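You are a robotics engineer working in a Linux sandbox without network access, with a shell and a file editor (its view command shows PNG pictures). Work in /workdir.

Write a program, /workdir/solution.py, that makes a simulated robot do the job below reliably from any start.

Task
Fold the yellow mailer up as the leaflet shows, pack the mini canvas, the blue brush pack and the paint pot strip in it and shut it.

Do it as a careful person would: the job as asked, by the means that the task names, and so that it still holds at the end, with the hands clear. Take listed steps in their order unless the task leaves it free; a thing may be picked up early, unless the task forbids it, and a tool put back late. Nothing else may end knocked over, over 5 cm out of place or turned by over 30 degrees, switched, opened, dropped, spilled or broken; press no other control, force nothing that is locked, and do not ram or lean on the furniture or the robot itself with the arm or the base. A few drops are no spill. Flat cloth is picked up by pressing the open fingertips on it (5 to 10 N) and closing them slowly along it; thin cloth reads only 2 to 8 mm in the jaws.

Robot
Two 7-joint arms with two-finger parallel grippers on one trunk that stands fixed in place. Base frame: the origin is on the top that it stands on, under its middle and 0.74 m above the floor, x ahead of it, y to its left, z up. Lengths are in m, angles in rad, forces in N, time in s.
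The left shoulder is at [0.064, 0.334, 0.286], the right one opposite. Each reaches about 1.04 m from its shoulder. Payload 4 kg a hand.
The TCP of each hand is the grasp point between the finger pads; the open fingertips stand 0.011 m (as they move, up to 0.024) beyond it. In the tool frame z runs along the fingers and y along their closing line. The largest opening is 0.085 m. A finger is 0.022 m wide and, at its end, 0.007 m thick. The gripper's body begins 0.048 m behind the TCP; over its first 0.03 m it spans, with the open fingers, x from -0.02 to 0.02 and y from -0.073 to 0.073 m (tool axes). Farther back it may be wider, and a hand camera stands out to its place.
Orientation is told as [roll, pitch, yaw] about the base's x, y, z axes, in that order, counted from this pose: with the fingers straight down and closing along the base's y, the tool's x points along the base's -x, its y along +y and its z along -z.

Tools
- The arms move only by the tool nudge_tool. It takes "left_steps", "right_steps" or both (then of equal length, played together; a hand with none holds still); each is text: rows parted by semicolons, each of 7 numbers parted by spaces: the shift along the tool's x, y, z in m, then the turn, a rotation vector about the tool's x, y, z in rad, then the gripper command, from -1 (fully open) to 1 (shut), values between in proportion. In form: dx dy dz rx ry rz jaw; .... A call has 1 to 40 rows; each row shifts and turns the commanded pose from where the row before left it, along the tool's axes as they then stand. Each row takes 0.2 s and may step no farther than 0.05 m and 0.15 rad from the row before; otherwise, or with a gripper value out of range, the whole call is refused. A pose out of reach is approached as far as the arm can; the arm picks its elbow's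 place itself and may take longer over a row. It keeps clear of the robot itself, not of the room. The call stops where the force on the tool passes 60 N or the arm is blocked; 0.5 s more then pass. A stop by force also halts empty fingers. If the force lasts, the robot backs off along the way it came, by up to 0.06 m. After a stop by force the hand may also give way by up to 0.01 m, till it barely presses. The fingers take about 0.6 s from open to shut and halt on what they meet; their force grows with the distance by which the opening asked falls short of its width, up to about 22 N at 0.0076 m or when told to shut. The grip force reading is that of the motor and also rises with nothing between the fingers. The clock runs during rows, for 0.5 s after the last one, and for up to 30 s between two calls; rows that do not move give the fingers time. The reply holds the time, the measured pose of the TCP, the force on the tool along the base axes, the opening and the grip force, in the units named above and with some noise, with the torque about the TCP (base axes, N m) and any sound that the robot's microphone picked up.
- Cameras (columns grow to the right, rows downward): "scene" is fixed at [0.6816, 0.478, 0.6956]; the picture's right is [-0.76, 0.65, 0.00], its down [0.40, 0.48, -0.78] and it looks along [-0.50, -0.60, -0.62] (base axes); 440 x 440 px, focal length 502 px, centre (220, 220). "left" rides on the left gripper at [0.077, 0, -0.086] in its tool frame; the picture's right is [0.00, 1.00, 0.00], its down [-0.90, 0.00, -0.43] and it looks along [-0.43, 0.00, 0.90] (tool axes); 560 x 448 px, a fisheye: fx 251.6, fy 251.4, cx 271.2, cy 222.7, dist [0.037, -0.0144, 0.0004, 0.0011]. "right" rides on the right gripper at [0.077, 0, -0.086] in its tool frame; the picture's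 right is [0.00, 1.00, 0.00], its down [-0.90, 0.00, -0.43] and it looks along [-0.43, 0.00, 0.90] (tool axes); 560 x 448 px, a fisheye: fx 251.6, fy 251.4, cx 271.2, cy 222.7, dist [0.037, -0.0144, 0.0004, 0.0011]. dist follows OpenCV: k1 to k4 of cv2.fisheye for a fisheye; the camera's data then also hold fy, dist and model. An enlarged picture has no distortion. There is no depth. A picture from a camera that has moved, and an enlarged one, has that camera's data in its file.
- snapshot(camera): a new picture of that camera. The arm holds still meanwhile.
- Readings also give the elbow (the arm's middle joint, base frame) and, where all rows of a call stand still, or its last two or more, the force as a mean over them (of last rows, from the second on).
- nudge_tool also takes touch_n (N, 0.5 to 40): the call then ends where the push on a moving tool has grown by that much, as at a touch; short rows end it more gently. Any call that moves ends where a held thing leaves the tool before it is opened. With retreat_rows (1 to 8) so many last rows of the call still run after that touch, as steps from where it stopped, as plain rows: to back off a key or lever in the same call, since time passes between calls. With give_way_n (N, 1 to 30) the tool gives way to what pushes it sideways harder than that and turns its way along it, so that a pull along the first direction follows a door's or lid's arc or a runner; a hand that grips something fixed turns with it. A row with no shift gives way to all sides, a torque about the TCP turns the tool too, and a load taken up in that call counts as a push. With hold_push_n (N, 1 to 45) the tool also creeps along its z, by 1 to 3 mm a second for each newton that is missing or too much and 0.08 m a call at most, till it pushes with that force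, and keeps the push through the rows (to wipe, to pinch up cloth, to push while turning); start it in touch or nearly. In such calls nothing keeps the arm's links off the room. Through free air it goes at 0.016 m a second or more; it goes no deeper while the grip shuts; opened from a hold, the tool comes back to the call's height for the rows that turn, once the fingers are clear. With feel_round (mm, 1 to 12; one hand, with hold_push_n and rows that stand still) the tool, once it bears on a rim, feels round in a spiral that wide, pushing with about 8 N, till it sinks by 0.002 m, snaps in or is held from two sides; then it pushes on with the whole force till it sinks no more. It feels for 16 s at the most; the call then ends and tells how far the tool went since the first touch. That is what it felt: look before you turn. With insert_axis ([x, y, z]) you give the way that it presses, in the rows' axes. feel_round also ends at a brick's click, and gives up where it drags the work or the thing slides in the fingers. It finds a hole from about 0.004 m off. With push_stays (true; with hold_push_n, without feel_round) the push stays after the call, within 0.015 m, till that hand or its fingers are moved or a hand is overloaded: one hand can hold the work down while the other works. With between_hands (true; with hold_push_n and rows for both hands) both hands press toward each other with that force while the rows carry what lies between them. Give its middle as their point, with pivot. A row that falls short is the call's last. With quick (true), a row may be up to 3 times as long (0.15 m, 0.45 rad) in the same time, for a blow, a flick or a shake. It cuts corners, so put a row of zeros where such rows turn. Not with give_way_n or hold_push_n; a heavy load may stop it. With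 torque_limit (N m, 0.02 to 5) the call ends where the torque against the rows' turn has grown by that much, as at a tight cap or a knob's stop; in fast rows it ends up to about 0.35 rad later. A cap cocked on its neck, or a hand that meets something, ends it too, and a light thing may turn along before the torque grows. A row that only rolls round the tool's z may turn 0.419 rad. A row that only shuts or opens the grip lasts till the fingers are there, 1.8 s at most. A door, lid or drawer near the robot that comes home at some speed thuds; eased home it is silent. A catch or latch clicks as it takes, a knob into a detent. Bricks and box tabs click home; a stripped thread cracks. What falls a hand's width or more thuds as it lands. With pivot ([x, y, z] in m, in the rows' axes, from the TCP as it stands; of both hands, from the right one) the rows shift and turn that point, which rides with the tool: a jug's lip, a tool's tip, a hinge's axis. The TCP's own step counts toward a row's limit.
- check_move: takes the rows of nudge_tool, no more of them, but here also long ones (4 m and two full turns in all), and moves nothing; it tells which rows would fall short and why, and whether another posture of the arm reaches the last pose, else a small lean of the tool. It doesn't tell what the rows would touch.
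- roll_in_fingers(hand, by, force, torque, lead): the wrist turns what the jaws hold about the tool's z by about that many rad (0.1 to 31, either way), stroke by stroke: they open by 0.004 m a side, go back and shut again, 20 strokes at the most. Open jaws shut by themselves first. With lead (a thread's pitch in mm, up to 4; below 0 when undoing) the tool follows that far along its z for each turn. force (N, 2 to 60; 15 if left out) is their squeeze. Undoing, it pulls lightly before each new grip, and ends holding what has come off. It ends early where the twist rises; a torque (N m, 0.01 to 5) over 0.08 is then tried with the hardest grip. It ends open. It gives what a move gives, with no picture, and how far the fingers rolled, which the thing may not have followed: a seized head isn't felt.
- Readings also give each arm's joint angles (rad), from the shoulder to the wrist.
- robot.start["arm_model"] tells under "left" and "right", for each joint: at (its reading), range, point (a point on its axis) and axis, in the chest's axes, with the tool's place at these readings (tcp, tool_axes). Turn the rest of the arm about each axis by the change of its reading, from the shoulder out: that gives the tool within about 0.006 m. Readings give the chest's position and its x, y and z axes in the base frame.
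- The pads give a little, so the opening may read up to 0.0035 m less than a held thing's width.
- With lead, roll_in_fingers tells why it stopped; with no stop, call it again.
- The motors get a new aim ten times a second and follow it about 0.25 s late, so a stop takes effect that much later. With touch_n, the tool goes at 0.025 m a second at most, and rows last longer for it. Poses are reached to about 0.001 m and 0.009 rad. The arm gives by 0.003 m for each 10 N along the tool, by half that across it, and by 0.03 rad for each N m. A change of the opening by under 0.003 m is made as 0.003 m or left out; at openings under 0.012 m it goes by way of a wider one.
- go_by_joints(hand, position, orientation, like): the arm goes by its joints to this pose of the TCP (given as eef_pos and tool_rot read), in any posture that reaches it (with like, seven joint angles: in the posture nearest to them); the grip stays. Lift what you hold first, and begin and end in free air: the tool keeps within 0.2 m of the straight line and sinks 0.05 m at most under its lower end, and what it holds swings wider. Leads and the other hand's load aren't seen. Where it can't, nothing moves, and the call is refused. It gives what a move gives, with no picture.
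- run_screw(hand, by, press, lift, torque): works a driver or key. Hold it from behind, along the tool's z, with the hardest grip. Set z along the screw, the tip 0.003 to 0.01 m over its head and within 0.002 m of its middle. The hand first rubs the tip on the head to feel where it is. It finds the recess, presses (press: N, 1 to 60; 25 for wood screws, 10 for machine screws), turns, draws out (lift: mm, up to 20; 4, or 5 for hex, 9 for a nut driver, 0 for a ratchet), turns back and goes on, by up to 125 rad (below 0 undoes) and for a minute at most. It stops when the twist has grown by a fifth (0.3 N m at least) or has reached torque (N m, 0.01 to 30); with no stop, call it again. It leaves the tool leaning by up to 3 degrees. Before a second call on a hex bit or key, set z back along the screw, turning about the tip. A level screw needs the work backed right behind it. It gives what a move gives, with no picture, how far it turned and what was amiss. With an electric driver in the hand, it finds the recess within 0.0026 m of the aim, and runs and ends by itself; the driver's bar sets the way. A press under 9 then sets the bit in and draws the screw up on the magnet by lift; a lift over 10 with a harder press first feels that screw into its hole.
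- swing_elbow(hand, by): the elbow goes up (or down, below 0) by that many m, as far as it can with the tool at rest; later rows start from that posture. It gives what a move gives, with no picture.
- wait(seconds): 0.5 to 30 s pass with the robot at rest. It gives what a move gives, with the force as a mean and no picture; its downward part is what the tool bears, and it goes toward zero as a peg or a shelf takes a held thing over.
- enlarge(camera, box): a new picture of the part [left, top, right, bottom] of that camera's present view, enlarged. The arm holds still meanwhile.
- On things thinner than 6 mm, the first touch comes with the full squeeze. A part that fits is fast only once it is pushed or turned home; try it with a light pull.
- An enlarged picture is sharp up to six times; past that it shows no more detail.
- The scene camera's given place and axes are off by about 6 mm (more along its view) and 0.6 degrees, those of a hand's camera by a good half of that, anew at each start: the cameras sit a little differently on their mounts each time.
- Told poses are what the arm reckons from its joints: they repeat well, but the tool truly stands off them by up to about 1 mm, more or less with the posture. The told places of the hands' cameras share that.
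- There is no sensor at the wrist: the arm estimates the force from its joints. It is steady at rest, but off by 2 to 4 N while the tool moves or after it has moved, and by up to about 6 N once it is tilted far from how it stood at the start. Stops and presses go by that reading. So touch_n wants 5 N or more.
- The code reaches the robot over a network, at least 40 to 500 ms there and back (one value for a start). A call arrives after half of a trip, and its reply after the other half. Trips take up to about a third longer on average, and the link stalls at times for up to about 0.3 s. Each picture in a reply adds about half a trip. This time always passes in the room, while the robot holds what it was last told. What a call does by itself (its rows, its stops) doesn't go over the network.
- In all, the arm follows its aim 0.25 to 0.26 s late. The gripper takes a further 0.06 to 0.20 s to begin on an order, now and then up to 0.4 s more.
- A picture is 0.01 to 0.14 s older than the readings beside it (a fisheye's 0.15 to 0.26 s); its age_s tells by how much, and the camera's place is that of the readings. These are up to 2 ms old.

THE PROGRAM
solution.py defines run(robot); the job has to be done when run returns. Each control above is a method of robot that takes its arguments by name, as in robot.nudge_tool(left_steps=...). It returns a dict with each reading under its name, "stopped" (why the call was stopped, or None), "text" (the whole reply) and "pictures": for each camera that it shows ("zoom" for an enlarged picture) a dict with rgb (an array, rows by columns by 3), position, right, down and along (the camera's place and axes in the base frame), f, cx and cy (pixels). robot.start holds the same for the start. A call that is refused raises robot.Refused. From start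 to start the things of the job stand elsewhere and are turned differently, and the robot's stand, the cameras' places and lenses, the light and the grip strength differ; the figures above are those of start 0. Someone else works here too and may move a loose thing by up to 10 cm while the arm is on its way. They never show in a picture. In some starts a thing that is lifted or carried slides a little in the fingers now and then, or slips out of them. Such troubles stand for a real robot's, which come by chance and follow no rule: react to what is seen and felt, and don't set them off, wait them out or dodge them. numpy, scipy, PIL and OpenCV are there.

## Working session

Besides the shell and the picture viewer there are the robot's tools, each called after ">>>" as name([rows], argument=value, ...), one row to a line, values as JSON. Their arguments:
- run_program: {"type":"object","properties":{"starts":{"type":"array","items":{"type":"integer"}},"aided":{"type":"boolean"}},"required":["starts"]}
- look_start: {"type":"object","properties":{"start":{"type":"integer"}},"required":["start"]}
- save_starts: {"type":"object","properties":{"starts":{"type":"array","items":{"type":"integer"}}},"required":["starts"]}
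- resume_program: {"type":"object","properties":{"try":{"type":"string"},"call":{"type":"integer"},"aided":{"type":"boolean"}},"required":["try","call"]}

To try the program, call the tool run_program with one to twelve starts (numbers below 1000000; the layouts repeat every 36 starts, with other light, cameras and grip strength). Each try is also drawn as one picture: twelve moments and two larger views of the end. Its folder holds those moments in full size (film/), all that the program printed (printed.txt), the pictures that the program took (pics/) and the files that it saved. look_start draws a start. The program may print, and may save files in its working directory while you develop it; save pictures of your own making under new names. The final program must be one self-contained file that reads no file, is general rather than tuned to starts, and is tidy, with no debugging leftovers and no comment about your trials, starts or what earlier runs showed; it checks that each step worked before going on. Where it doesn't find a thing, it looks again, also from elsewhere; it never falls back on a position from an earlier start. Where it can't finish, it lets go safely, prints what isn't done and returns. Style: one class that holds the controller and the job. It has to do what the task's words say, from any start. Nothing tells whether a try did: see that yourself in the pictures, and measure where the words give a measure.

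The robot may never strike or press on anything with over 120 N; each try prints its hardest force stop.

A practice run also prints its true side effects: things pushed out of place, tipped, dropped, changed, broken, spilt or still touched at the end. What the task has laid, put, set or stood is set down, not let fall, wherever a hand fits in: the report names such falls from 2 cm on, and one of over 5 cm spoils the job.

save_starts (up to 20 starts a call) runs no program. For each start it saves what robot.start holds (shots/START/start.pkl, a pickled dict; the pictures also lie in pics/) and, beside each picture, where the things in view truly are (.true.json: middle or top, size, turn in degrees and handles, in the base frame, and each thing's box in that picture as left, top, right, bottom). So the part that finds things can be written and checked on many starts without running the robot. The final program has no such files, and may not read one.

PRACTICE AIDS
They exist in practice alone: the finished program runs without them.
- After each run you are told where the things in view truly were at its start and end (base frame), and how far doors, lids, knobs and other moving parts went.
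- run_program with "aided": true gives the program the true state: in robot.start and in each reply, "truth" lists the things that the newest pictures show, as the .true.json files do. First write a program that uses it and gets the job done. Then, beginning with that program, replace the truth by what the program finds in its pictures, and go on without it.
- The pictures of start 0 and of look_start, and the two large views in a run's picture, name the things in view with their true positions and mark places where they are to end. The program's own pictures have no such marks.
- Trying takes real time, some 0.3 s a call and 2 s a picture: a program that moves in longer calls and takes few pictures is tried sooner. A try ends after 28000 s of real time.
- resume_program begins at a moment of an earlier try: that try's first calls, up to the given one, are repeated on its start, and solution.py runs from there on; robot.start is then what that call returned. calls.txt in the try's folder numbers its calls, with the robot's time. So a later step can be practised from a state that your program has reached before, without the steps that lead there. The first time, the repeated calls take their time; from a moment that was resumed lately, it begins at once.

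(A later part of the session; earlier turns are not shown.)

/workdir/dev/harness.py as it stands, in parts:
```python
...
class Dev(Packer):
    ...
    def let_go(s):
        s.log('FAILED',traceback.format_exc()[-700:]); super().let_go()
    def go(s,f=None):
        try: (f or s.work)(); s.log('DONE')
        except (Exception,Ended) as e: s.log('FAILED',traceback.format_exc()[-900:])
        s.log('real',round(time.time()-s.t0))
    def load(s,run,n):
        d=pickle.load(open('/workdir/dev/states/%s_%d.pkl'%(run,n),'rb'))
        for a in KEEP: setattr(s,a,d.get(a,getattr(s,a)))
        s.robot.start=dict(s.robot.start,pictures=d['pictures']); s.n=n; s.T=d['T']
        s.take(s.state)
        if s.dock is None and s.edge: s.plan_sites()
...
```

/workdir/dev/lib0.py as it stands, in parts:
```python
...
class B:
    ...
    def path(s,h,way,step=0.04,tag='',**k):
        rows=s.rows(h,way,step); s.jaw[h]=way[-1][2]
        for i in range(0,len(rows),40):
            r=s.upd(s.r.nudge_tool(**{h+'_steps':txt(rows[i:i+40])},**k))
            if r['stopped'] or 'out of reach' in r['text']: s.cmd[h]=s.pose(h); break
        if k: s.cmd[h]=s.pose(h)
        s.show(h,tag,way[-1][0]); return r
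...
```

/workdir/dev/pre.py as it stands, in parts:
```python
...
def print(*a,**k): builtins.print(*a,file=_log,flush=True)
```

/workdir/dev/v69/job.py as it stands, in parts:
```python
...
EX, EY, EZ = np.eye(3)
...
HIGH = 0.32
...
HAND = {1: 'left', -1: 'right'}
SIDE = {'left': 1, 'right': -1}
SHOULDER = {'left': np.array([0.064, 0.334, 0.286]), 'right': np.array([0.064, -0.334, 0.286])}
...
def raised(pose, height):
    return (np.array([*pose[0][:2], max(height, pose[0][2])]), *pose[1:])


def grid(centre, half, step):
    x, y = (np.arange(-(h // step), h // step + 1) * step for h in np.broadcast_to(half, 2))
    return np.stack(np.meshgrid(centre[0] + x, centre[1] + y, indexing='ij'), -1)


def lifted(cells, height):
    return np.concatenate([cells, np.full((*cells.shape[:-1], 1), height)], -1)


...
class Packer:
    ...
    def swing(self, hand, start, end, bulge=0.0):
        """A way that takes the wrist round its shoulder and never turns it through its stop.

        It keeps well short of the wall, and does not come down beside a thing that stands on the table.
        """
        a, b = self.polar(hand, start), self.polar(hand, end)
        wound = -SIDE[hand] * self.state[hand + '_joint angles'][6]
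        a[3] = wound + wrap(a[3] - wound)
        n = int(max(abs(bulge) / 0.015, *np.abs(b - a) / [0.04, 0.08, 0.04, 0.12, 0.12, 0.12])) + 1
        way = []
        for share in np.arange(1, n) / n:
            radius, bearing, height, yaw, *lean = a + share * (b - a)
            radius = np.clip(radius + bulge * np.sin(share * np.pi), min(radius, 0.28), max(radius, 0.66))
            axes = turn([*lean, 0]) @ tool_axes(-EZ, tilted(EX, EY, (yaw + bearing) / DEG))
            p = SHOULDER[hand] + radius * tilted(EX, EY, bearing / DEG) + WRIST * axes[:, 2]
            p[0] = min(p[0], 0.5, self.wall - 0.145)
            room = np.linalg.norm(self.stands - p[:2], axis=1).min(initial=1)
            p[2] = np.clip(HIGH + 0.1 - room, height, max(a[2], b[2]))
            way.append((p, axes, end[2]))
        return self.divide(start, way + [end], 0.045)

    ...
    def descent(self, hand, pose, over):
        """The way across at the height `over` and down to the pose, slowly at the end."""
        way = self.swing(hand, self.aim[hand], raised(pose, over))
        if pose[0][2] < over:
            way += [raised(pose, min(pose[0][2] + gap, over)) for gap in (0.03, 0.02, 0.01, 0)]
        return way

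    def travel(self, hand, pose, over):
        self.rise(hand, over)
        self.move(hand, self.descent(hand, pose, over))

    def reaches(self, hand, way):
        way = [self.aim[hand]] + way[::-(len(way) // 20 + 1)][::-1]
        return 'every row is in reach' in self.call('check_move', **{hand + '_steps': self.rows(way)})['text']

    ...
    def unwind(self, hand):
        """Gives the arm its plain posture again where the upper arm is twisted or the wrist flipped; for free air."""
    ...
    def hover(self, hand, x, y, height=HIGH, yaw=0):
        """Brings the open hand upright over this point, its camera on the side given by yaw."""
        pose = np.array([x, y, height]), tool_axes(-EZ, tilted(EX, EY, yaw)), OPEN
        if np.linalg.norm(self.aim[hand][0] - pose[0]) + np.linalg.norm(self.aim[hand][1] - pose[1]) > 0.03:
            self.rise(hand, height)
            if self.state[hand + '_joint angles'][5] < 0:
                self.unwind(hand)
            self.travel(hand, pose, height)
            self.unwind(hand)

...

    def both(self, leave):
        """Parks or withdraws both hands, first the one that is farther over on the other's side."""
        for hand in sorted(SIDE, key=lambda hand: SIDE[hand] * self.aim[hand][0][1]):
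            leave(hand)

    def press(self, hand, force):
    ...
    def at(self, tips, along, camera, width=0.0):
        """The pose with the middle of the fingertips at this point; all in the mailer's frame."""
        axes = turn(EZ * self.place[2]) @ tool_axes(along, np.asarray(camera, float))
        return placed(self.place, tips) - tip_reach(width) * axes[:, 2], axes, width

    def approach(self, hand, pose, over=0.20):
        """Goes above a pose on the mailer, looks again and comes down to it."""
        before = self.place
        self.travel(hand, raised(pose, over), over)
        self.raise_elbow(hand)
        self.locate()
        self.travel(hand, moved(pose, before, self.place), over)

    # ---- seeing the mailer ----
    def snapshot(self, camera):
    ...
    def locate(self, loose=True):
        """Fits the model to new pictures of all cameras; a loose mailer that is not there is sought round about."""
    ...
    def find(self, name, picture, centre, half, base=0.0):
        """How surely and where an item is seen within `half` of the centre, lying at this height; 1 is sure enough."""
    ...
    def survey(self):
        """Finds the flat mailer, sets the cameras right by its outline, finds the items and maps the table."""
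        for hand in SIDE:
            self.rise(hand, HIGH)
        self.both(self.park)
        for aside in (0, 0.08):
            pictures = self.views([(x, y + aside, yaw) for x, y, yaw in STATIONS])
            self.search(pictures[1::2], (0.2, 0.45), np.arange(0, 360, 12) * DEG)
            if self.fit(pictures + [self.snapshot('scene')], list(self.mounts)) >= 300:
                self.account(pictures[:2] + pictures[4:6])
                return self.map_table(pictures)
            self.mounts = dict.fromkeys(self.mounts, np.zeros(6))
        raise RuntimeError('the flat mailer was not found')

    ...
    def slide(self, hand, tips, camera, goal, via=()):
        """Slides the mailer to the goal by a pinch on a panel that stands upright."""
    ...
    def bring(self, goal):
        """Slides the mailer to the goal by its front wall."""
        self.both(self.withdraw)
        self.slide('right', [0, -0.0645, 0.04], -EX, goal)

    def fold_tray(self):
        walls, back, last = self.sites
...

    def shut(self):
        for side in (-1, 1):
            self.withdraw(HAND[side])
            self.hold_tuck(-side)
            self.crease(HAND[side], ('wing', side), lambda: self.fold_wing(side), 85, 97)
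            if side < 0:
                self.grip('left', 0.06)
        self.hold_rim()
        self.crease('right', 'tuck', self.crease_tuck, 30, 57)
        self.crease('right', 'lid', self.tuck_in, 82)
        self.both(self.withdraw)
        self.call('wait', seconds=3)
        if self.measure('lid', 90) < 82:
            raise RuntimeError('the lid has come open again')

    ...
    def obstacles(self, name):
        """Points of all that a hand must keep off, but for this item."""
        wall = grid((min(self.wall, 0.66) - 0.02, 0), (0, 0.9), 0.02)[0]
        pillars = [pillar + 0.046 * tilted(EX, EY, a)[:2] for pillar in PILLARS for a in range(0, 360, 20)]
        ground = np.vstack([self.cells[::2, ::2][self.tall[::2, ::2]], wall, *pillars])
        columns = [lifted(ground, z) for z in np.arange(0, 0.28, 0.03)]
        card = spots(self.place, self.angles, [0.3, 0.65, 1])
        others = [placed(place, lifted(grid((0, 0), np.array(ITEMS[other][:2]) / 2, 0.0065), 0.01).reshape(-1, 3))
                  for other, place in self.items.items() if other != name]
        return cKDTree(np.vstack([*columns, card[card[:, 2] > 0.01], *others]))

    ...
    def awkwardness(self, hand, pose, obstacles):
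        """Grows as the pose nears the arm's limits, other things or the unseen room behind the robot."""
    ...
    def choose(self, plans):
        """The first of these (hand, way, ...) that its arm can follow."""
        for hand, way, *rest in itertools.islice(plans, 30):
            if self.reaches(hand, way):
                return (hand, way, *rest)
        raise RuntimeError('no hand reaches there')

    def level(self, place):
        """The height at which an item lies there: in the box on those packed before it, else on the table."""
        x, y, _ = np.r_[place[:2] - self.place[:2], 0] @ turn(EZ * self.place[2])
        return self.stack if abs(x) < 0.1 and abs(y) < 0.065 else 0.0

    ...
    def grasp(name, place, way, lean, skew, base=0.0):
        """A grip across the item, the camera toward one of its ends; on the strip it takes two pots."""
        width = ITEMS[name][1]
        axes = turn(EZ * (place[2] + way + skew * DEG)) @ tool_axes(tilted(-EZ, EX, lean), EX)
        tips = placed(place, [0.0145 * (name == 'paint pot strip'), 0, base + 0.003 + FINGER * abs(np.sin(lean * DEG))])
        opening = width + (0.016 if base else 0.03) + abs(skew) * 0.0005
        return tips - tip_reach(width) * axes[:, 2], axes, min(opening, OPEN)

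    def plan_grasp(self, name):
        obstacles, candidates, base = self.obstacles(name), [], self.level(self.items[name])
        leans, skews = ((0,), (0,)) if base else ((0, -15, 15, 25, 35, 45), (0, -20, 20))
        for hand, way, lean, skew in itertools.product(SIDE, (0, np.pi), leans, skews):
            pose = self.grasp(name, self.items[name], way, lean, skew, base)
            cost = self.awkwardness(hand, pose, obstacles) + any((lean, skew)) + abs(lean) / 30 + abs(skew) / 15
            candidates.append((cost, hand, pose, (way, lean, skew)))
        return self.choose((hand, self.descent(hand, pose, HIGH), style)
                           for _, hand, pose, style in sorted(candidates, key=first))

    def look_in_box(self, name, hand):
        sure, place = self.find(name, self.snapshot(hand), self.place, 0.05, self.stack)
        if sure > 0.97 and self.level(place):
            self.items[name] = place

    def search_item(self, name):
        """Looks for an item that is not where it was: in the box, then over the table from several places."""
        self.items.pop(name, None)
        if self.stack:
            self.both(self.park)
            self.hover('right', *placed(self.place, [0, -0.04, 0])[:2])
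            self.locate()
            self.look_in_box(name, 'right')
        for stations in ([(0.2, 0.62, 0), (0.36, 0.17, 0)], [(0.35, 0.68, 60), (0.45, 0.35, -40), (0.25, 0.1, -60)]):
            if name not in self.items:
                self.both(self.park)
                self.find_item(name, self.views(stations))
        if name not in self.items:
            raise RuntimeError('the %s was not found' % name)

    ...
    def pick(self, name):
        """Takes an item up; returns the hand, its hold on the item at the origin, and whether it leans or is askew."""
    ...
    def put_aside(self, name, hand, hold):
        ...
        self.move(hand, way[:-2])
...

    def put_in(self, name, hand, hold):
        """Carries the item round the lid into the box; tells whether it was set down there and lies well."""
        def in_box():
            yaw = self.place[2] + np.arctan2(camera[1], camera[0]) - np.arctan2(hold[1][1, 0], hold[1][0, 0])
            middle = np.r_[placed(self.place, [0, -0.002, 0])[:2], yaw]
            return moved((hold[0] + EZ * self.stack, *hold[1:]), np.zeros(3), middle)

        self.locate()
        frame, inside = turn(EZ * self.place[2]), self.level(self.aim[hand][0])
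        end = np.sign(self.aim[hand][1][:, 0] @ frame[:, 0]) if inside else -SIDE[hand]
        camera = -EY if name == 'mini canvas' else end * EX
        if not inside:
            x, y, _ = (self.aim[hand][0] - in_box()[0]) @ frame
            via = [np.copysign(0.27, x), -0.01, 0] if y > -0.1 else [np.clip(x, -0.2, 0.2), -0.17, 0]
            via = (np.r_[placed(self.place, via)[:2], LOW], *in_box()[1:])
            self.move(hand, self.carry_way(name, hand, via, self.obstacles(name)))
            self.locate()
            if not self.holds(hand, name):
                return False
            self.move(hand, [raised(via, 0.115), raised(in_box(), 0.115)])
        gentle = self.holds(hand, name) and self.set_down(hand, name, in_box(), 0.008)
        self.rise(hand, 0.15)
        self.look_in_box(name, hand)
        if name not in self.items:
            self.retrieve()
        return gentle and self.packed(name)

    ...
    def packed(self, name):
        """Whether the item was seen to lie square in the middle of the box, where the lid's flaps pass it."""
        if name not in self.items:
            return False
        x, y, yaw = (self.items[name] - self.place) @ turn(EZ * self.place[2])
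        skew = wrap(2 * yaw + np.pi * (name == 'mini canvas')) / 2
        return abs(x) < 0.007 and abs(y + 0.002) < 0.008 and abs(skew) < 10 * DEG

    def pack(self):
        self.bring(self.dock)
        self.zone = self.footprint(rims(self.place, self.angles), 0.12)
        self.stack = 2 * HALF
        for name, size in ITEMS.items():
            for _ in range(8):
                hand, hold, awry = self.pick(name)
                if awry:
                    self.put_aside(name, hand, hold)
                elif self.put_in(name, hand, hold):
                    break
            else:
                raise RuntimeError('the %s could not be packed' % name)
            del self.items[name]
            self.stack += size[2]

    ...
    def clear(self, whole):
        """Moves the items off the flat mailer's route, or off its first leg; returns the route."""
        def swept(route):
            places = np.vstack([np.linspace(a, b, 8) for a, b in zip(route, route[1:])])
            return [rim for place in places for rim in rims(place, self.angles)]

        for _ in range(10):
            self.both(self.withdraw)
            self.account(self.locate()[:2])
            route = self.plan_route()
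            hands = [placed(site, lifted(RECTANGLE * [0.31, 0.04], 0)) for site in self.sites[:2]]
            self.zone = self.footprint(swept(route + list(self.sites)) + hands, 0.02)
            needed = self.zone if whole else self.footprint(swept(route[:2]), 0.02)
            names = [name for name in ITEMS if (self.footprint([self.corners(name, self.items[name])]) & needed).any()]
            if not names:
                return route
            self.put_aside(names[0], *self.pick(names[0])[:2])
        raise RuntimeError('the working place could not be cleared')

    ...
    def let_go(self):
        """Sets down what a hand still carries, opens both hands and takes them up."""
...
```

>>> resume_program(try="069_start209", call=291, aided=true)

```text
start 209: the program ran to its end; ended at 635 s after 66 calls; force stops 0; side effects: none; picture: runs/070_start209/film.png
truly, at the start (base frame, m): yellow mailer middle [0.283, -0.069, 0.002], turned 115.0 degrees; mini canvas middle [0.016, 0.223, 0.008], turned 10.0 degrees; yellow mailer inside top [0.28, -0.071, 0.003], turned 115.0 degrees; blue brush pack middle [0.155, -0.568, 0.008], turned -159.0 degrees; paint pot strip middle [0.172, 0.319, 0.009], turned 88.0 degrees; yellow mailer front wall middle [0.375, -0.026, 0.002], turned to 0.0 degrees (shut 90.0, open 0.0); yellow mailer right front ear middle [0.319, 0.09, 0.002], turned to -0.0 degrees (shut 90.0, open 0.0); yellow mailer left inner wall middle [0.378, -0.27, 0.002], turned to 0.0 degrees (shut 90.0, open 0.0); yellow mailer left wall top middle [0.361, -0.234, 0.002], turned to 0.0 degrees (shut 90.0, open 0.0); yellow mailer left front ear middle [0.429, -0.143, 0.002], turned to -0.0 degrees (shut 90.0, open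 0.0); yellow mailer left outer wall middle [0.344, -0.197, 0.002], turned to -0.0 degrees (shut 90.0, open 0.0); yellow mailer right outer wall middle [0.223, 0.058, 0.002], turned to -0.0 degrees (shut 90.0, open 0.0); yellow mailer right wall top middle [0.205, 0.095, 0.002], turned to 0.0 degrees (shut 90.0, open 0.0); yellow mailer right inner wall middle [0.188, 0.131, 0.002], turned to 0.0 degrees (shut 90.0, open 0.0); yellow mailer left back ear middle [0.248, -0.229, 0.002], turned to 0.0 degrees (shut 90.0, open 0.0); yellow mailer back wall middle [0.191, -0.113, 0.002], turned to -0.0 degrees (shut 90.0, open 0.0)
truly, at the end (base frame, m): yellow mailer middle [0.301, -0.239, 0.002], turned 90.0 degrees; mini canvas middle [0.016, 0.223, 0.008], turned 10.0 degrees; yellow mailer inside top [0.297, -0.239, 0.003], turned 90.0 degrees; blue brush pack middle [0.155, -0.568, 0.008], turned -159.0 degrees; paint pot strip middle [0.172, 0.319, 0.009], turned 88.0 degrees; yellow mailer left lid wing middle [0.236, -0.36, 0.139], turned to 0.2 degrees (shut 90.0, open 0.0); yellow mailer left wall top middle [0.301, -0.34, 0.077], turned to 90.8 degrees (shut 90.0, open 0.0); yellow mailer tuck flap middle [0.235, -0.239, 0.235], turned to 0.0 degrees (shut 90.0, open 0.0); yellow mailer left front ear middle [0.336, -0.339, 0.038], turned to 89.6 degrees (shut 90.0, open 0.0); yellow mailer left outer wall middle [0.301, -0.343, 0.039], turned to 89.6 degrees (shut 90.0, open 0.0); yellow mailer left inner wall middle [0.301, -0.336, 0.039], turned to 88.7 degrees (shut 90.0, open 0.0); yellow mailer left back ear middle [0.266, -0.34, 0.038], turned to 89.6 degrees (shut 90.0, open 0.0); yellow mailer lid middle [0.236, -0.239, 0.139], turned to -0.1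 degrees (shut 90.0, open 0.0); yellow mailer front wall middle [0.365, -0.239, 0.039], turned to 90.4 degrees (shut 90.0, open 0.0); yellow mailer back wall middle [0.237, -0.239, 0.039], turned to 89.5 degrees (shut 90.0, open 0.0); leaflet middle [-0.113, 0.82, 0.133], turned 90.0 degrees
truly, parts that move: yellow mailer front wall turns from 90 (shut) to 0 (open) degrees: 0 at the start, 0 to 145.7 on the way, 90.4 at the end; yellow mailer right front ear turns from 90 (shut) to 0 (open) degrees: -0 at the start, -25.2 to 156.3 on the way, 89.6 at the end; yellow mailer left inner wall turns from 90 (shut) to 0 (open) degrees: 0 at the start, 0 to 109.4 on the way, 88.7 at the end; yellow mailer left wall top turns from 90 (shut) to 0 (open) degrees: 0 at the start, 0 to 91.6 on the way, 90.8 at the end; yellow mailer left front ear turns from 90 (shut) to 0 (open) degrees: -0 at the start, -25.2 to 155.9 on the way, 89.6 at the end; yellow mailer left outer wall turns from 90 (shut) to 0 (open) degrees: -0 at the start, -0 to 90.6 on the way, 89.6 at the end; yellow mailer right outer wall turns from 90 (shut) to 0 (open) degrees: -0 at the start, -0 to 90.4 on the way, 89.6 at the end; yellow mailer right wall top turns from 90 (shut) to 0 (open) degrees: 0 at the start, 0 to 90.5 on the way, 90.3 at the end
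```

```bash
cd /workdir; sed -e 's/right hand would fall short: //' -e 's/the arm would meet/meet/' -e 's/no clear posture reaches the last pose from here/NONE/' runs/070_start209/log.txt | cut -c1-220
```

```text
0 0 0 17 row 14, 15, 16, 17 (row 14: meet the other arm; short by 0.025 m and 0.0 rad; NONE; it does with the tool turned by [0.262, 0.052, 0.0] rad about the base axes)
0 0 -20 17 row 14, 15, 16, 17 (row 14: meet the other arm; short by 0.021 m and 0.0 rad; NONE; it does with the tool turned by [0.262, -0.052, 0.0] rad about the base axes)
0 0 20 17 row 16, 17 (row 16: meet the other arm; short by 0.205 m and 0.0 rad; NONE; it does with the tool turned by [0.227, 0.14, 0.0] rad about the base axes)
0 0 30 17 row 15, 16, 17 (row 15: meet the other arm; short by 0.048 m and 0.035 rad; NONE; it does with the tool turned by [0.192, 0.175, 0.0] rad about the base axes)
0 -15 0 18 row 15, 16, 17, 18 (row 15: meet the other arm; short by 0.007 m and 0.0 rad; NONE; it does with the tool turned by [0.244, 0.052, -0.07] rad about the base axes)
0 -15 -20 16 row 14, 15, 16 (row 14: meet the other arm; short by 0.041 m and 0.017 rad; NONE; it does with the tool turned by [0.244, -0.035, -0.07] rad about the base axes)
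0 -15 20 18 row 16, 17, 18 (row 16: meet the other arm; short by 0.022 m and 0.017 rad; NONE; it does with the tool turned by [0.227, 0.122, -0.07] rad about the base axes)
0 -15 30 19 row 17, 18, 19 (row 17: meet the other arm; short by 0.045 m and 0.035 rad; NONE; it does with the tool turned by [0.384, 0.332, -0.14] rad about the base axes)
0 15 0 17 row 14, 15, 16, 17 (row 14: meet the other arm; short by 0.014 m and 0.0 rad; another posture of the arm reaches the last pose)
0 15 -20 17 row 15, 16, 17 (row 15: meet the other arm; short by 0.088 m and 0.035 rad; another posture of the arm reaches the last pose)
0 15 20 17 row 14, 15, 16, 17 (row 14: meet the other arm; short by 0.01 m and 0.0 rad; another posture of the arm reaches the last pose)
0 15 30 17 row 16, 17 (row 16: meet the other arm; short by 0.17 m and 0.0 rad; another posture of the arm reaches the last pose)
0 25 0 18 row 15, 16, 17, 18 (row 15: meet the other arm; short by 0.03 m and 0.017 rad; another posture of the arm reaches the last pose)
0 25 -20 18 row 15, 16, 17, 18 (row 15: meet the other arm; short by 0.052 m and 0.017 rad; another posture of the arm reaches the last pose)
0 25 20 18 row 15, 16, 17, 18 (row 15: meet the other arm; short by 0.034 m and 0.017 rad; another posture of the arm reaches the last pose)
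0 25 30 18 row 15, 16, 17, 18 (row 15: meet the other arm; short by 0.021 m and 0.017 rad; another posture of the arm reaches the last pose)
3 0 0 17 row 14, 15, 16, 17 (row 14: meet the other arm; short by 0.025 m and 0.07 rad; another posture of the arm reaches the last pose)
3 0 -20 17 row 14, 15, 16, 17 (row 14: meet the other arm; short by 0.014 m and 0.035 rad; NONE; it does with the tool turned by [0.262, -0.052, 0.0] rad about the base axes)
3 0 20 17 row 14, 15, 16, 17 (row 14: meet the other arm; short by 0.025 m and 0.07 rad; another posture of the arm reaches the last pose)
3 0 30 17 row 16, 17 (row 16: meet the other arm; short by 0.192 m and 0.0 rad; another posture of the arm reaches the last pose)
3 -15 0 17 row 14, 15, 16, 17 (row 14: meet the other arm; short by 0.005 m and 0.017 rad; another posture of the arm reaches the last pose)
3 -15 -20 17 row 15, 16, 17 (row 15: meet the other arm; short by 0.077 m and 0.175 rad; another posture of the arm reaches the last pose)
3 -15 20 17 row 14, 15, 16, 17 (row 14: meet the other arm; short by 0.011 m and 0.035 rad; another posture of the arm reaches the last pose)
3 -15 30 17 row 14, 15, 16, 17 (row 14: meet the other arm; short by 0.005 m and 0.017 rad; another posture of the arm reaches the last pose)
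3 15 0 18 row 15, 16, 17, 18 (row 15: meet the other arm; short by 0.006 m and 0.017 rad; NONE; it does with the tool turned by [0.209, -0.157, -0.052] rad about the base axes)
3 15 -20 16 row 14, 15, 16 (row 14: meet the other arm; short by 0.042 m and 0.105 rad; NONE; it does with the tool turned by [0.244, -0.035, -0.07] rad about the base axes)
3 15 20 18 row 15, 17, 18 (row 15: meet the other arm; short by 0.011 m and 0.035 rad; NONE; it does with the tool turned by [0.227, 0.122, -0.07] rad about the base axes)
3 15 30 20 row 19, 20 (row 19: meet the other arm; short by 0.259 m and 0.14 rad; NONE; it does with the tool turned by [0.192, 0.157, -0.07] rad about the base axes)
3 25 0 18 row 16, 17, 18 (row 16: meet the other arm; short by 0.048 m and 0.122 rad; NONE; it does with the tool turned by [0.471, 0.087, -0.227] rad about the base axes)
3 25 -20 17 row 15, 16, 17 (row 15: meet the other arm; short by 0.029 m and 0.07 rad; NONE; it does with the tool turned by [0.227, -0.035, -0.105] rad about the base axes)
3 25 20 19 row 17, 18, 19 (row 17: meet the other arm; short by 0.005 m and 0.017 rad; NONE; it does with the tool turned by [0.244, -0.07, -0.087] rad about the base axes)
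3 25 30 19 row 17, 18, 19 (row 17: meet the other arm; short by 0.009 m and 0.017 rad; NONE; it does with the tool turned by [0.244, -0.035, -0.087] rad about the base axes)
292 621 hover<f L tip[1089 51 308] e[0 1 -1] F[0 1 1] w85.0 lwt=91 lfe=90 low=90 liw=89 lbe=90 fw=90 bw=90 box(301, -239, 90, 0) canvas[16 223 8 10 0] brush[155 -568 8 -159 0] pot[172 319 9 88 0]
293 623 unwind<hover go_by_joints left [-1. 0.6 0.5 1. -0.3 1.6 1.4] -> [-1.1 0.6 0.2 1. -0.1 1.6 1.3]
[-1.112, 0.606, 0.234, 0.984, -0.129, 1.566, 1.295]
0 0 0 17 row 16, 17 (row 16: meet the other arm; short by 0.216 m and 0.0 rad; NONE; it does with the tool turned by [0.262, 0.052, 0.0] rad about the base axes)
0 0 -20 17 row 16, 17 (row 16: meet the other arm; short by 0.239 m and 0.0 rad; NONE; it does with the tool turned by [0.262, -0.052, 0.0] rad about the base axes)
0 0 20 17 row 16, 17 (row 16: meet the other arm; short by 0.196 m and 0.0 rad; NONE; it does with the tool turned by [0.227, 0.14, 0.0] rad about the base axes)
0 0 30 17 row 16, 17 (row 16: meet the other arm; short by 0.21 m and 0.0 rad; NONE; it does with the tool turned by [0.192, 0.175, 0.0] rad about the base axes)
0 -15 0 18 row 17, 18 (row 17: meet the other arm; short by 0.229 m and 0.0 rad; NONE; it does with the tool turned by [0.244, 0.052, -0.07] rad about the base axes)
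0 -15 -20 16 row 15, 16 (row 15: meet the other arm; short by 0.254 m and 0.0 rad; NONE; it does with the tool turned by [0.244, -0.035, -0.07] rad about the base axes)
0 -15 20 18 row 17, 18 (row 17: meet the other arm; short by 0.223 m and 0.0 rad; NONE; it does with the tool turned by [0.227, 0.122, -0.07] rad about the base axes)
0 -15 30 19 row 18, 19 (row 18: meet the other arm; short by 0.242 m and 0.0 rad; NONE; it does with the tool turned by [0.384, 0.332, -0.14] rad about the base axes)
0 15 0 17 row 15, 16, 17 (row 15: meet the other arm; short by 0.084 m and 0.035 rad; another posture of the arm reaches the last pose)
0 15 -20 17 row 15, 16, 17 (row 15: meet the other arm; short by 0.085 m and 0.035 rad; another posture of the arm reaches the last pose)
0 15 20 17 every row is in reach
0 15 30 17 every row is in reach
0 25 0 18 row 15, 16, 17, 18 (row 15: meet the other arm; short by 0.03 m and 0.017 rad; another posture of the arm reaches the last pose)
0 25 -20 18 row 15, 16, 17, 18 (row 15: meet the other arm; short by 0.053 m and 0.017 rad; another posture of the arm reaches the last pose)
0 25 20 18 row 16 (row 16: meet the robot's body; short by 0.058 m and 0.035 rad; another posture of the arm reaches the last pose)
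0 25 30 18 every row is in reach
3 0 0 17 row 16, 17 (row 16: meet the other arm; short by 0.215 m and 0.0 rad; another posture of the arm reaches the last pose)
3 0 -20 17 row 16, 17 (row 16: meet the other arm; short by 0.241 m and 0.0 rad; NONE; it does with the tool turned by [0.262, -0.052, 0.0] rad about the base axes)
3 0 20 17 every row is in reach
3 0 30 17 every row is in reach
3 -15 0 17 row 15, 16, 17 (row 15: meet the other arm; short by 0.081 m and 0.209 rad; another posture of the arm reaches the last pose)
3 -15 -20 17 row 15, 16, 17 (row 15: meet the other arm; short by 0.07 m and 0.157 rad; another posture of the arm reaches the last pose)
3 -15 20 17 every row is in reach
3 -15 30 17 every row is in reach
3 15 0 18 row 17, 18 (row 17: meet the other arm; short by 0.229 m and 0.0 rad; NONE; it does with the tool turned by [0.209, -0.157, -0.052] rad about the base axes)
3 15 -20 16 row 15, 16 (row 15: meet the other arm; short by 0.254 m and 0.0 rad; NONE; it does with the tool turned by [0.244, -0.035, -0.07] rad about the base axes)
3 15 20 18 row 17, 18 (row 17: meet the other arm; short by 0.207 m and 0.0 rad; NONE; it does with the tool turned by [0.227, 0.122, -0.07] rad about the base axes)
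3 15 30 20 row 19, 20 (row 19: meet the other arm; short by 0.234 m and 0.122 rad; NONE; it does with the tool turned by [0.192, 0.157, -0.07] rad about the base axes)
3 25 0 18 row 17, 18 (row 17: meet the other arm; short by 0.251 m and 0.0 rad; NONE; it does with the tool turned by [0.471, 0.087, -0.227] rad about the base axes)
3 25 -20 17 row 16, 17 (row 16: meet the other arm; short by 0.261 m and 0.0 rad; NONE; it does with the tool turned by [0.227, -0.035, -0.105] rad about the base axes)
3 25 20 19 row 18, 19 (row 18: meet the other arm; short by 0.264 m and 0.14 rad; NONE; it does with the tool turned by [0.244, -0.07, -0.087] rad about the base axes)
3 25 30 19 row 18, 19 (row 18: meet the other arm; short by 0.258 m and 0.14 rad; NONE; it does with the tool turned by [0.244, -0.035, -0.087] rad about the base axes)
DONE
real 81
```

```bash
cd /workdir; python - <<'E'
import re
s=open('dev/job.py').read()
def rep(a,b,n=1):
    global s
    assert s.count(a)==n,(a,s.count(a)); s=s.replace(a,b)
rep("""        wound = -SIDE[hand] * self.state[hand + '_joint angles'][6]
""","""        wound = -SIDE[hand] * sum(self.state[hand + '_joint angles'][4::2])
""")
rep("""            if self.state[hand + '_joint angles'][5] < 0:
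                self.unwind(hand)
            self.travel(hand, pose, height)
""","""            flipped = self.state[hand + '_joint angles'][5] < 0
            if flipped and not self.reaches(hand, self.descent(hand, pose, height)):
                self.unwind(hand)
            self.travel(hand, pose, height)
""")
rep("""        self.both(self.withdraw)
        self.slide('right', [0, -0.0645, 0.04], -EX, goal)
""","""        self.both(self.withdraw)
        self.locate()
        self.slide('right', [0, -0.0645, 0.04], -EX, goal)
""")
rep("""    def shut(self):
        for side""","""    def shut(self):
        self.bring(self.dock)
        for side""")
rep("""        \"\"\"Points of all that a hand must keep off, but for this item.\"\"\"
        wall = grid((min(self.wall, 0.66) - 0.02, 0), (0, 0.9), 0.02)[0]
""","""        \"\"\"Points of all that a hand must keep off, but for this item; a sill may stand out from the wall.\"\"\"
        wall, sill = (grid((min(self.wall, 0.66) - out, 0), (0, 0.9), 0.02)[0] for out in (0.02, 0.085))
""")
rep("""        return cKDTree(np.vstack([*columns, card[card[:, 2] > 0.01], *others]))""",
    """        return cKDTree(np.vstack([*columns, lifted(sill, 0.02), lifted(sill, 0.05), card[card[:, 2] > 0.01], *others]))""")
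rep("itertools.islice(plans, 30)","itertools.islice(plans, 40)")
rep("(0, -20, 20))\n","(0, -20, 20, -28, 28))\n")
rep("""        return self.choose((hand, self.descent(hand, pose, HIGH), style)
                           for _, hand, pose, style in sorted(candidates, key=first))
""","""        return self.choose((hand, self.descent(hand, pose, HIGH), style)
                           for _, hand, pose, style in sorted(candidates, key=first))

    def make_room(self, place):
        \"\"\"Where this place is close to a shoulder, stretches that arm out, so that the other one can reach past it.\"\"\"
        for side, hand in HAND.items():
            if np.linalg.norm(place[:2] - SHOULDER[hand][:2]) < 0.17:
                self.hover(hand, 0.42, side * 0.72)
""")
rep("""            self.both(self.park)
            hand, way, style = self.plan_grasp(name)
""","""            self.both(self.park)
            self.make_room(self.items[name])
            hand, way, style = self.plan_grasp(name)
""")
rep("""        sure, place = self.find(name, self.snapshot(hand), self.place, 0.05, self.stack)
""","""        picture, = (picture for picture in self.locate() if picture['camera'] == hand)
        sure, place = self.find(name, picture, self.place, 0.05, self.stack)
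""")
rep("""            self.locate()
            self.look_in_box(name, 'right')
""","""            self.look_in_box(name, 'right')
""")
rep("[raised(via, 0.115), raised(in_box(), 0.115)]","[raised(via, 0.13), raised(in_box(), 0.13)]")
rep("""            self.both(self.withdraw)
            self.approach(hand, (*self.at([side * 0.1, -0.008""","""            self.bring(self.dock)
            self.approach(hand, (*self.at([side * 0.1, -0.008""")
rep("abs(x) < 0.007 and abs(y + 0.002) < 0.008","abs(x) < 0.008 and abs(y + 0.002) < 0.01")
open('dev/job.py','w').write(s)
E
python - <<'E'
import json,glob,numpy as np
seen={}
for d in sorted(glob.glob('/workdir/shots/*')):
    try: n=int(d.split('/')[-1])
    except: continue
    T={}
    for f in glob.glob(d+'/**/*.true.json',recursive=True):
        j=json.load(open(f)); 
        for t in (j if isinstance(j,list) else j.get('things',[])): T[t['name']]=t
    seen[n%36]=T
for k in sorted(seen):
    T=seen[k]; o=[]
    for n in ('mini canvas','blue brush pack','paint pot strip'):
        if n in T:
            c=T[n].get('centre') or T[n].get('middle')
            d=min(np.hypot(c[0]-.064,c[1]-s*.334) for s in (1,-1))
            if d<0.19 or c[0]>0.44: o.append('%s %s yaw %s d=%.3f'%(n,np.round(c[:2],3),T[n].get('yaw'),d))
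    print(k,len(T),o)
E
```

```text
0 12 []
1 16 ['mini canvas [0.17  0.305] yaw -151.0 d=0.110', 'paint pot strip [0.098 0.169] yaw 122.0 d=0.168']
2 13 []
3 13 ['mini canvas [0.134 0.215] yaw -150.0 d=0.138']
4 16 ['paint pot strip [ 0.07 -0.23] yaw 178.0 d=0.104']
5 16 ['paint pot strip [ 0.042 -0.153] yaw -147.0 d=0.182']
6 16 ['mini canvas [ 0.085 -0.186] yaw -38.0 d=0.149']
7 14 []
8 16 []
9 16 ['mini canvas [0.199 0.202] yaw 70.0 d=0.189']
10 11 ['mini canvas [0.101 0.191] yaw 57.0 d=0.148']
11 14 []
12 8 ['paint pot strip [0.171 0.253] yaw -93.0 d=0.134']
13 16 ['paint pot strip [ 0.122 -0.157] yaw -125.0 d=0.186']
14 16 ['mini canvas [ 0.186 -0.299] yaw 80.0 d=0.127', 'blue brush pack [0.17  0.425] yaw 23.0 d=0.140', 'paint pot strip [ 0.027 -0.161] yaw 86.0 d=0.177']
15 16 ['paint pot strip [ 0.096 -0.164] yaw -74.0 d=0.173']
16 16 []
17 16 ['blue brush pack [0.171 0.428] yaw -88.0 d=0.142', 'paint pot strip [ 0.04  -0.167] yaw -41.0 d=0.169']
18 16 ['mini canvas [0.014 0.2  ] yaw -51.0 d=0.143']
19 16 []
20 12 []
21 16 []
22 11 []
23 14 []
24 14 ['mini canvas [-0.003  0.204] yaw -159.0 d=0.146']
25 15 ['mini canvas [0.157 0.208] yaw 128.0 d=0.157']
26 16 ['mini canvas [0.043 0.182] yaw -39.0 d=0.153']
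27 15 []
28 16 ['mini canvas [0.04  0.184] yaw -48.0 d=0.152']
29 16 ['mini canvas [0.016 0.223] yaw 10.0 d=0.121', 'paint pot strip [0.172 0.319] yaw 88.0 d=0.109']
30 14 ['mini canvas [0.06  0.161] yaw -119.0 d=0.173']
31 12 ['mini canvas [0.131 0.158] yaw -170.0 d=0.188']
32 16 ['mini canvas [0.118 0.229] yaw 98.0 d=0.118']
33 16 ['blue brush pack [0.215 0.231] yaw 123.0 d=0.183']
34 16 ['paint pot strip [0.075 0.154] yaw 6.0 d=0.180']
35 14 []
```

```bash
cd /workdir; python3 - <<'E'
import glob,collections
c=collections.Counter()
for f in glob.glob('runs/06[4-9]*/log.txt'):
    k=0
    for l in open(f):
        if 'reaches<choose' in l: k+=1
        elif l.startswith('CHOSE'):
            c[('spot' if 'array' in l else 'grasp',k)]+=1
            if k>3: print(f,k,l.strip()[:100])
            k=0
print(sorted(c.items()))
E
```

```text
runs/066_start173/log.txt 4 CHOSE right [0.017 0.223 0.023] ((3.141592653589793, 0, 20),) n 32 top 0.32
[(('grasp', 1), 278), (('grasp', 2), 3), (('grasp', 3), 1), (('grasp', 4), 1), (('spot', 1), 102)]
```

```bash
cd /workdir; python - <<'E'
import re
s=open('dev/job.py').read()
def rep(a,b,n=1):
    global s
    assert s.count(a)==n,(a,s.count(a)); s=s.replace(a,b)
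rep("in itertools.islice(plans, 40):","in plans:")
a=s.index("    def plan_grasp"); b=s.index("    def look_in_box")
s=s[:a]+'''    def plan_grasp(self, name):
        """The hand, the way and the style of grip for an item; the arm on its side leans away if none is in reach."""
        def best(count):
            return self.choose((hand, self.descent(hand, pose, HIGH), style)
                               for _, hand, pose, style in sorted(candidates, key=first)[:count])

        obstacles, candidates, base = self.obstacles(name), [], self.level(self.items[name])
        leans, skews = ((0,), (0,)) if base else ((0, -15, 15, 25, 35, 45), (0, -20, 20, -28, 28))
        for hand, way, lean, skew in itertools.product(SIDE, (0, np.pi), leans, skews):
            pose = self.grasp(name, self.items[name], way, lean, skew, base)
            cost = self.awkwardness(hand, pose, obstacles) + any((lean, skew)) + abs(lean) / 30 + abs(skew) / 15
            candidates.append((cost, hand, pose, (way, lean, skew)))
        with contextlib.suppress(RuntimeError):
            return best(10)
        side = 1 if self.items[name][1] > 0 else -1
        self.hover(HAND[side], 0.42, side * 0.72)
        return best(len(candidates))

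'''+s[b:]
rep("""            self.make_room(self.items[name])
""","")
rep('''    def pack(self):
''','''    def stow(self, name):
        """Takes an item into the box, or first to a handier spot; tells whether it is packed."""
        hand, hold, awry = self.pick(name)
        return self.put_aside(name, hand, hold) if awry else self.put_in(name, hand, hold)

    def attempt(self, action):
        """Runs a handling step; where it is stopped, frees the hands so that it can be begun anew."""
        try:
            return action()
        except RuntimeError as trouble:
            print('Trying again: %s.' % trouble)
            self.let_go()
            self.both(self.unwind)

    def pack(self):
''')
rep('''            for _ in range(8):
                hand, hold, awry = self.pick(name)
                if awry:
                    self.put_aside(name, hand, hold)
                elif self.put_in(name, hand, hold):
                    break
            else:
''','''            if not any(self.attempt(lambda: self.stow(name)) for _ in range(8)):
''')
rep("            self.put_aside(names[0], *self.pick(names[0])[:2])\n","            self.attempt(lambda: self.put_aside(names[0], *self.pick(names[0])[:2]))\n")
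rep('''"""Parks or withdraws both hands, first the one that is farther over on the other's side."""''',
    '''"""Does this with both hands, first with the one that is farther over on the other's side."""''')
rep("def both(self, leave):","def both(self, action):"); rep("            leave(hand)\n","            action(hand)\n")
open('dev/job.py','w').write(s)
E
awk 'length>120' dev/job.py; python -c "import sys; sys.path.insert(0,'dev'); import job"; sed -i "s/s.log('FAILED',traceback.format_exc()\[-700:\]); super().let_go()/s.log('LETGO',traceback.format_exc()[-700:]); super().let_go()/" dev/harness.py; cat dev/s.sh
cat > solution.py <<'E'
import sys; sys.path.insert(0,'/workdir/dev')
from harness import *
def run(robot):
    s=Dev(robot); s.load('069_start209',291)
    def f():
        s.pack(); s.shut()
    s.go(f)
E
```

```text
#!/bin/bash
# s.sh run-prefix : summary (only notable lines)
for d in /workdir/runs/$1*; do echo "== $d"; python3 - $d/log.txt ${2:-40} <<'P'
import sys,re
out=[];last=''
for l in open(sys.argv[1]):
    l=l.rstrip()
    m=re.match(r'(\d+) (\d+) ',l)
    if m: last=m.group(1)
    if l.startswith('FIT'):
        v=re.search(r'\[(.*?)\]',l); e=[abs(float(x)) for x in v.group(1).split()]
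        big=[x for x in re.findall(r'(\w+) (-?\d+)/(-?\d+)',l) if abs(int(x[1])-int(x[2]))>9]
        if (max(e[:2])>2.8 or e[2]>1.2 or big) and max(e)<80: out.append(last+' '+l)
    elif l.startswith('MEAS'):
        m=re.search(r' (-?\d+) true (\S+)',l)
        if m.group(2)!='None' and (abs(float(m.group(1))-float(m.group(2)))>6 or float(m.group(1))<25): out.append(last+' '+l)
    elif l.startswith('FIND'):
        m=re.search(r'(\d\.\d\d) \[.*?\] \[(.*?)\]',l)
        if m and float(m.group(1))>0.97 and max(abs(float(x)) for x in m.group(2).split())>9: out.append(last+' '+l)
    elif re.match(r'CHOSE|PRINT|DONE|real|\w*Error|harness\.|robot\.|\w*Refused',l): out.append(last+' '+re.sub(r'3\.14\d+|array|np.float64','',l))
    elif 'STOP' in l and 'set_down' not in l and not ('rise' in l and 'left the tool' in l) or ('out of reach' in l and 'swing_elbow' not in l) or 'thud' in l: out.append(l)
print('\n'.join(x[:170] for x in out[-int(sys.argv[2]):]))
P
done
```

>>> resume_program(try="069_start209", call=291, aided=true)

```text
start 209: the program ran to its end; ended at 1146 s after 281 calls; force stops 0; side effects: none; picture: runs/071_start209/film.png
truly, at the start (base frame, m): yellow mailer middle [0.283, -0.069, 0.002], turned 115.0 degrees; mini canvas middle [0.016, 0.223, 0.008], turned 10.0 degrees; yellow mailer inside top [0.28, -0.071, 0.003], turned 115.0 degrees; blue brush pack middle [0.155, -0.568, 0.008], turned -159.0 degrees; paint pot strip middle [0.172, 0.319, 0.009], turned 88.0 degrees; yellow mailer front wall middle [0.375, -0.026, 0.002], turned to 0.0 degrees (shut 90.0, open 0.0); yellow mailer right front ear middle [0.319, 0.09, 0.002], turned to -0.0 degrees (shut 90.0, open 0.0); yellow mailer left inner wall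 middle [0.378, -0.27, 0.002], turned to 0.0 degrees (shut 90.0, open 0.0); yellow mailer left wall top middle [0.361, -0.234, 0.002], turned to 0.0 degrees (shut 90.0, open 0.0); yellow mailer left front ear middle [0.429, -0.143, 0.002], turned to -0.0 degrees (shut 90.0, open 0.0); yellow mailer left outer wall middle [0.344, -0.197, 0.002], turned to -0.0 degrees (shut 90.0, open 0.0); yellow mailer right outer wall middle [0.223, 0.058, 0.002], turned to -0.0 degrees (shut 90.0, open 0.0); yellow mailer right wall top middle [0.205, 0.095, 0.002], turned to 0.0 degrees (shut 90.0, open 0.0); yellow mailer right inner wall middle [0.188, 0.131, 0.002], turned to 0.0 degrees (shut 90.0, open 0.0); yellow mailer left back ear middle [0.248, -0.229, 0.002], turned to 0.0 degrees (shut 90.0, open 0.0); yellow mailer back wall middle [0.191, -0.113, 0.002], turned to -0.0 degrees (shut 90.0, open 0.0)
truly, at the end (base frame, m): yellow mailer middle [0.293, -0.241, 0.002], turned 89.0 degrees; yellow mailer right wall top middle [0.294, -0.141, 0.077], turned to 90.0 degrees (shut 90.0, open 0.0); yellow mailer left wall top middle [0.291, -0.342, 0.077], turned to 90.0 degrees (shut 90.0, open 0.0); yellow mailer right outer wall middle [0.294, -0.138, 0.039], turned to 89.6 degrees (shut 90.0, open 0.0); yellow mailer left outer wall middle [0.291, -0.345, 0.039], turned to 89.6 degrees (shut 90.0, open 0.0); yellow mailer right lid wing middle [0.293, -0.153, 0.046], turned to 98.1 degrees (shut 90.0, open 0.0); yellow mailer right inner wall middle [0.294, -0.145, 0.04], turned to 89.5 degrees (shut 90.0, open 0.0); yellow mailer left lid wing middle [0.29, -0.33, 0.046], turned to 97.7 degrees (shut 90.0, open 0.0); yellow mailer left inner wall middle [0.291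, -0.338, 0.04], turned to 89.5 degrees (shut 90.0, open 0.0); yellow mailer lid middle [0.292, -0.241, 0.074], turned to 91.2 degrees (shut 90.0, open 0.0); yellow mailer front wall middle [0.357, -0.242, 0.039], turned to 89.4 degrees (shut 90.0, open 0.0); yellow mailer tuck flap middle [0.354, -0.242, 0.038], turned to 88.5 degrees (shut 90.0, open 0.0); yellow mailer back wall middle [0.229, -0.241, 0.039], turned to 90.9 degrees (shut 90.0, open 0.0)
truly, parts that move: yellow mailer front wall turns from 90 (shut) to 0 (open) degrees: 0 at the start, 0 to 90.4 on the way, 89.4 at the end; yellow mailer right front ear turns from 90 (shut) to 0 (open) degrees: -0 at the start, -0 to 89.6 on the way, 89.6 at the end; yellow mailer left inner wall turns from 90 (shut) to 0 (open) degrees: 0 at the start, 0 to 89.5 on the way, 89.5 at the end; yellow mailer left wall top turns from 90 (shut) to 0 (open) degrees: 0 at the start, 0 to 90.8 on the way, 90 at the end; yellow mailer left front ear turns from 90 (shut) to 0 (open) degrees: -0 at the start, -0 to 89.6 on the way, 89.6 at the end; yellow mailer left outer wall turns from 90 (shut) to 0 (open) degrees: -0 at the start, -0 to 89.6 on the way, 89.6 at the end; yellow mailer right outer wall turns from 90 (shut) to 0 (open) degrees: -0 at the start, -0 to 90.3 on the way, 89.6 at the end; yellow mailer right wall top turns from 90 (shut) to 0 (open) degrees: 0 at the start, 0 to 90.3 on the way, 90 at the end
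```

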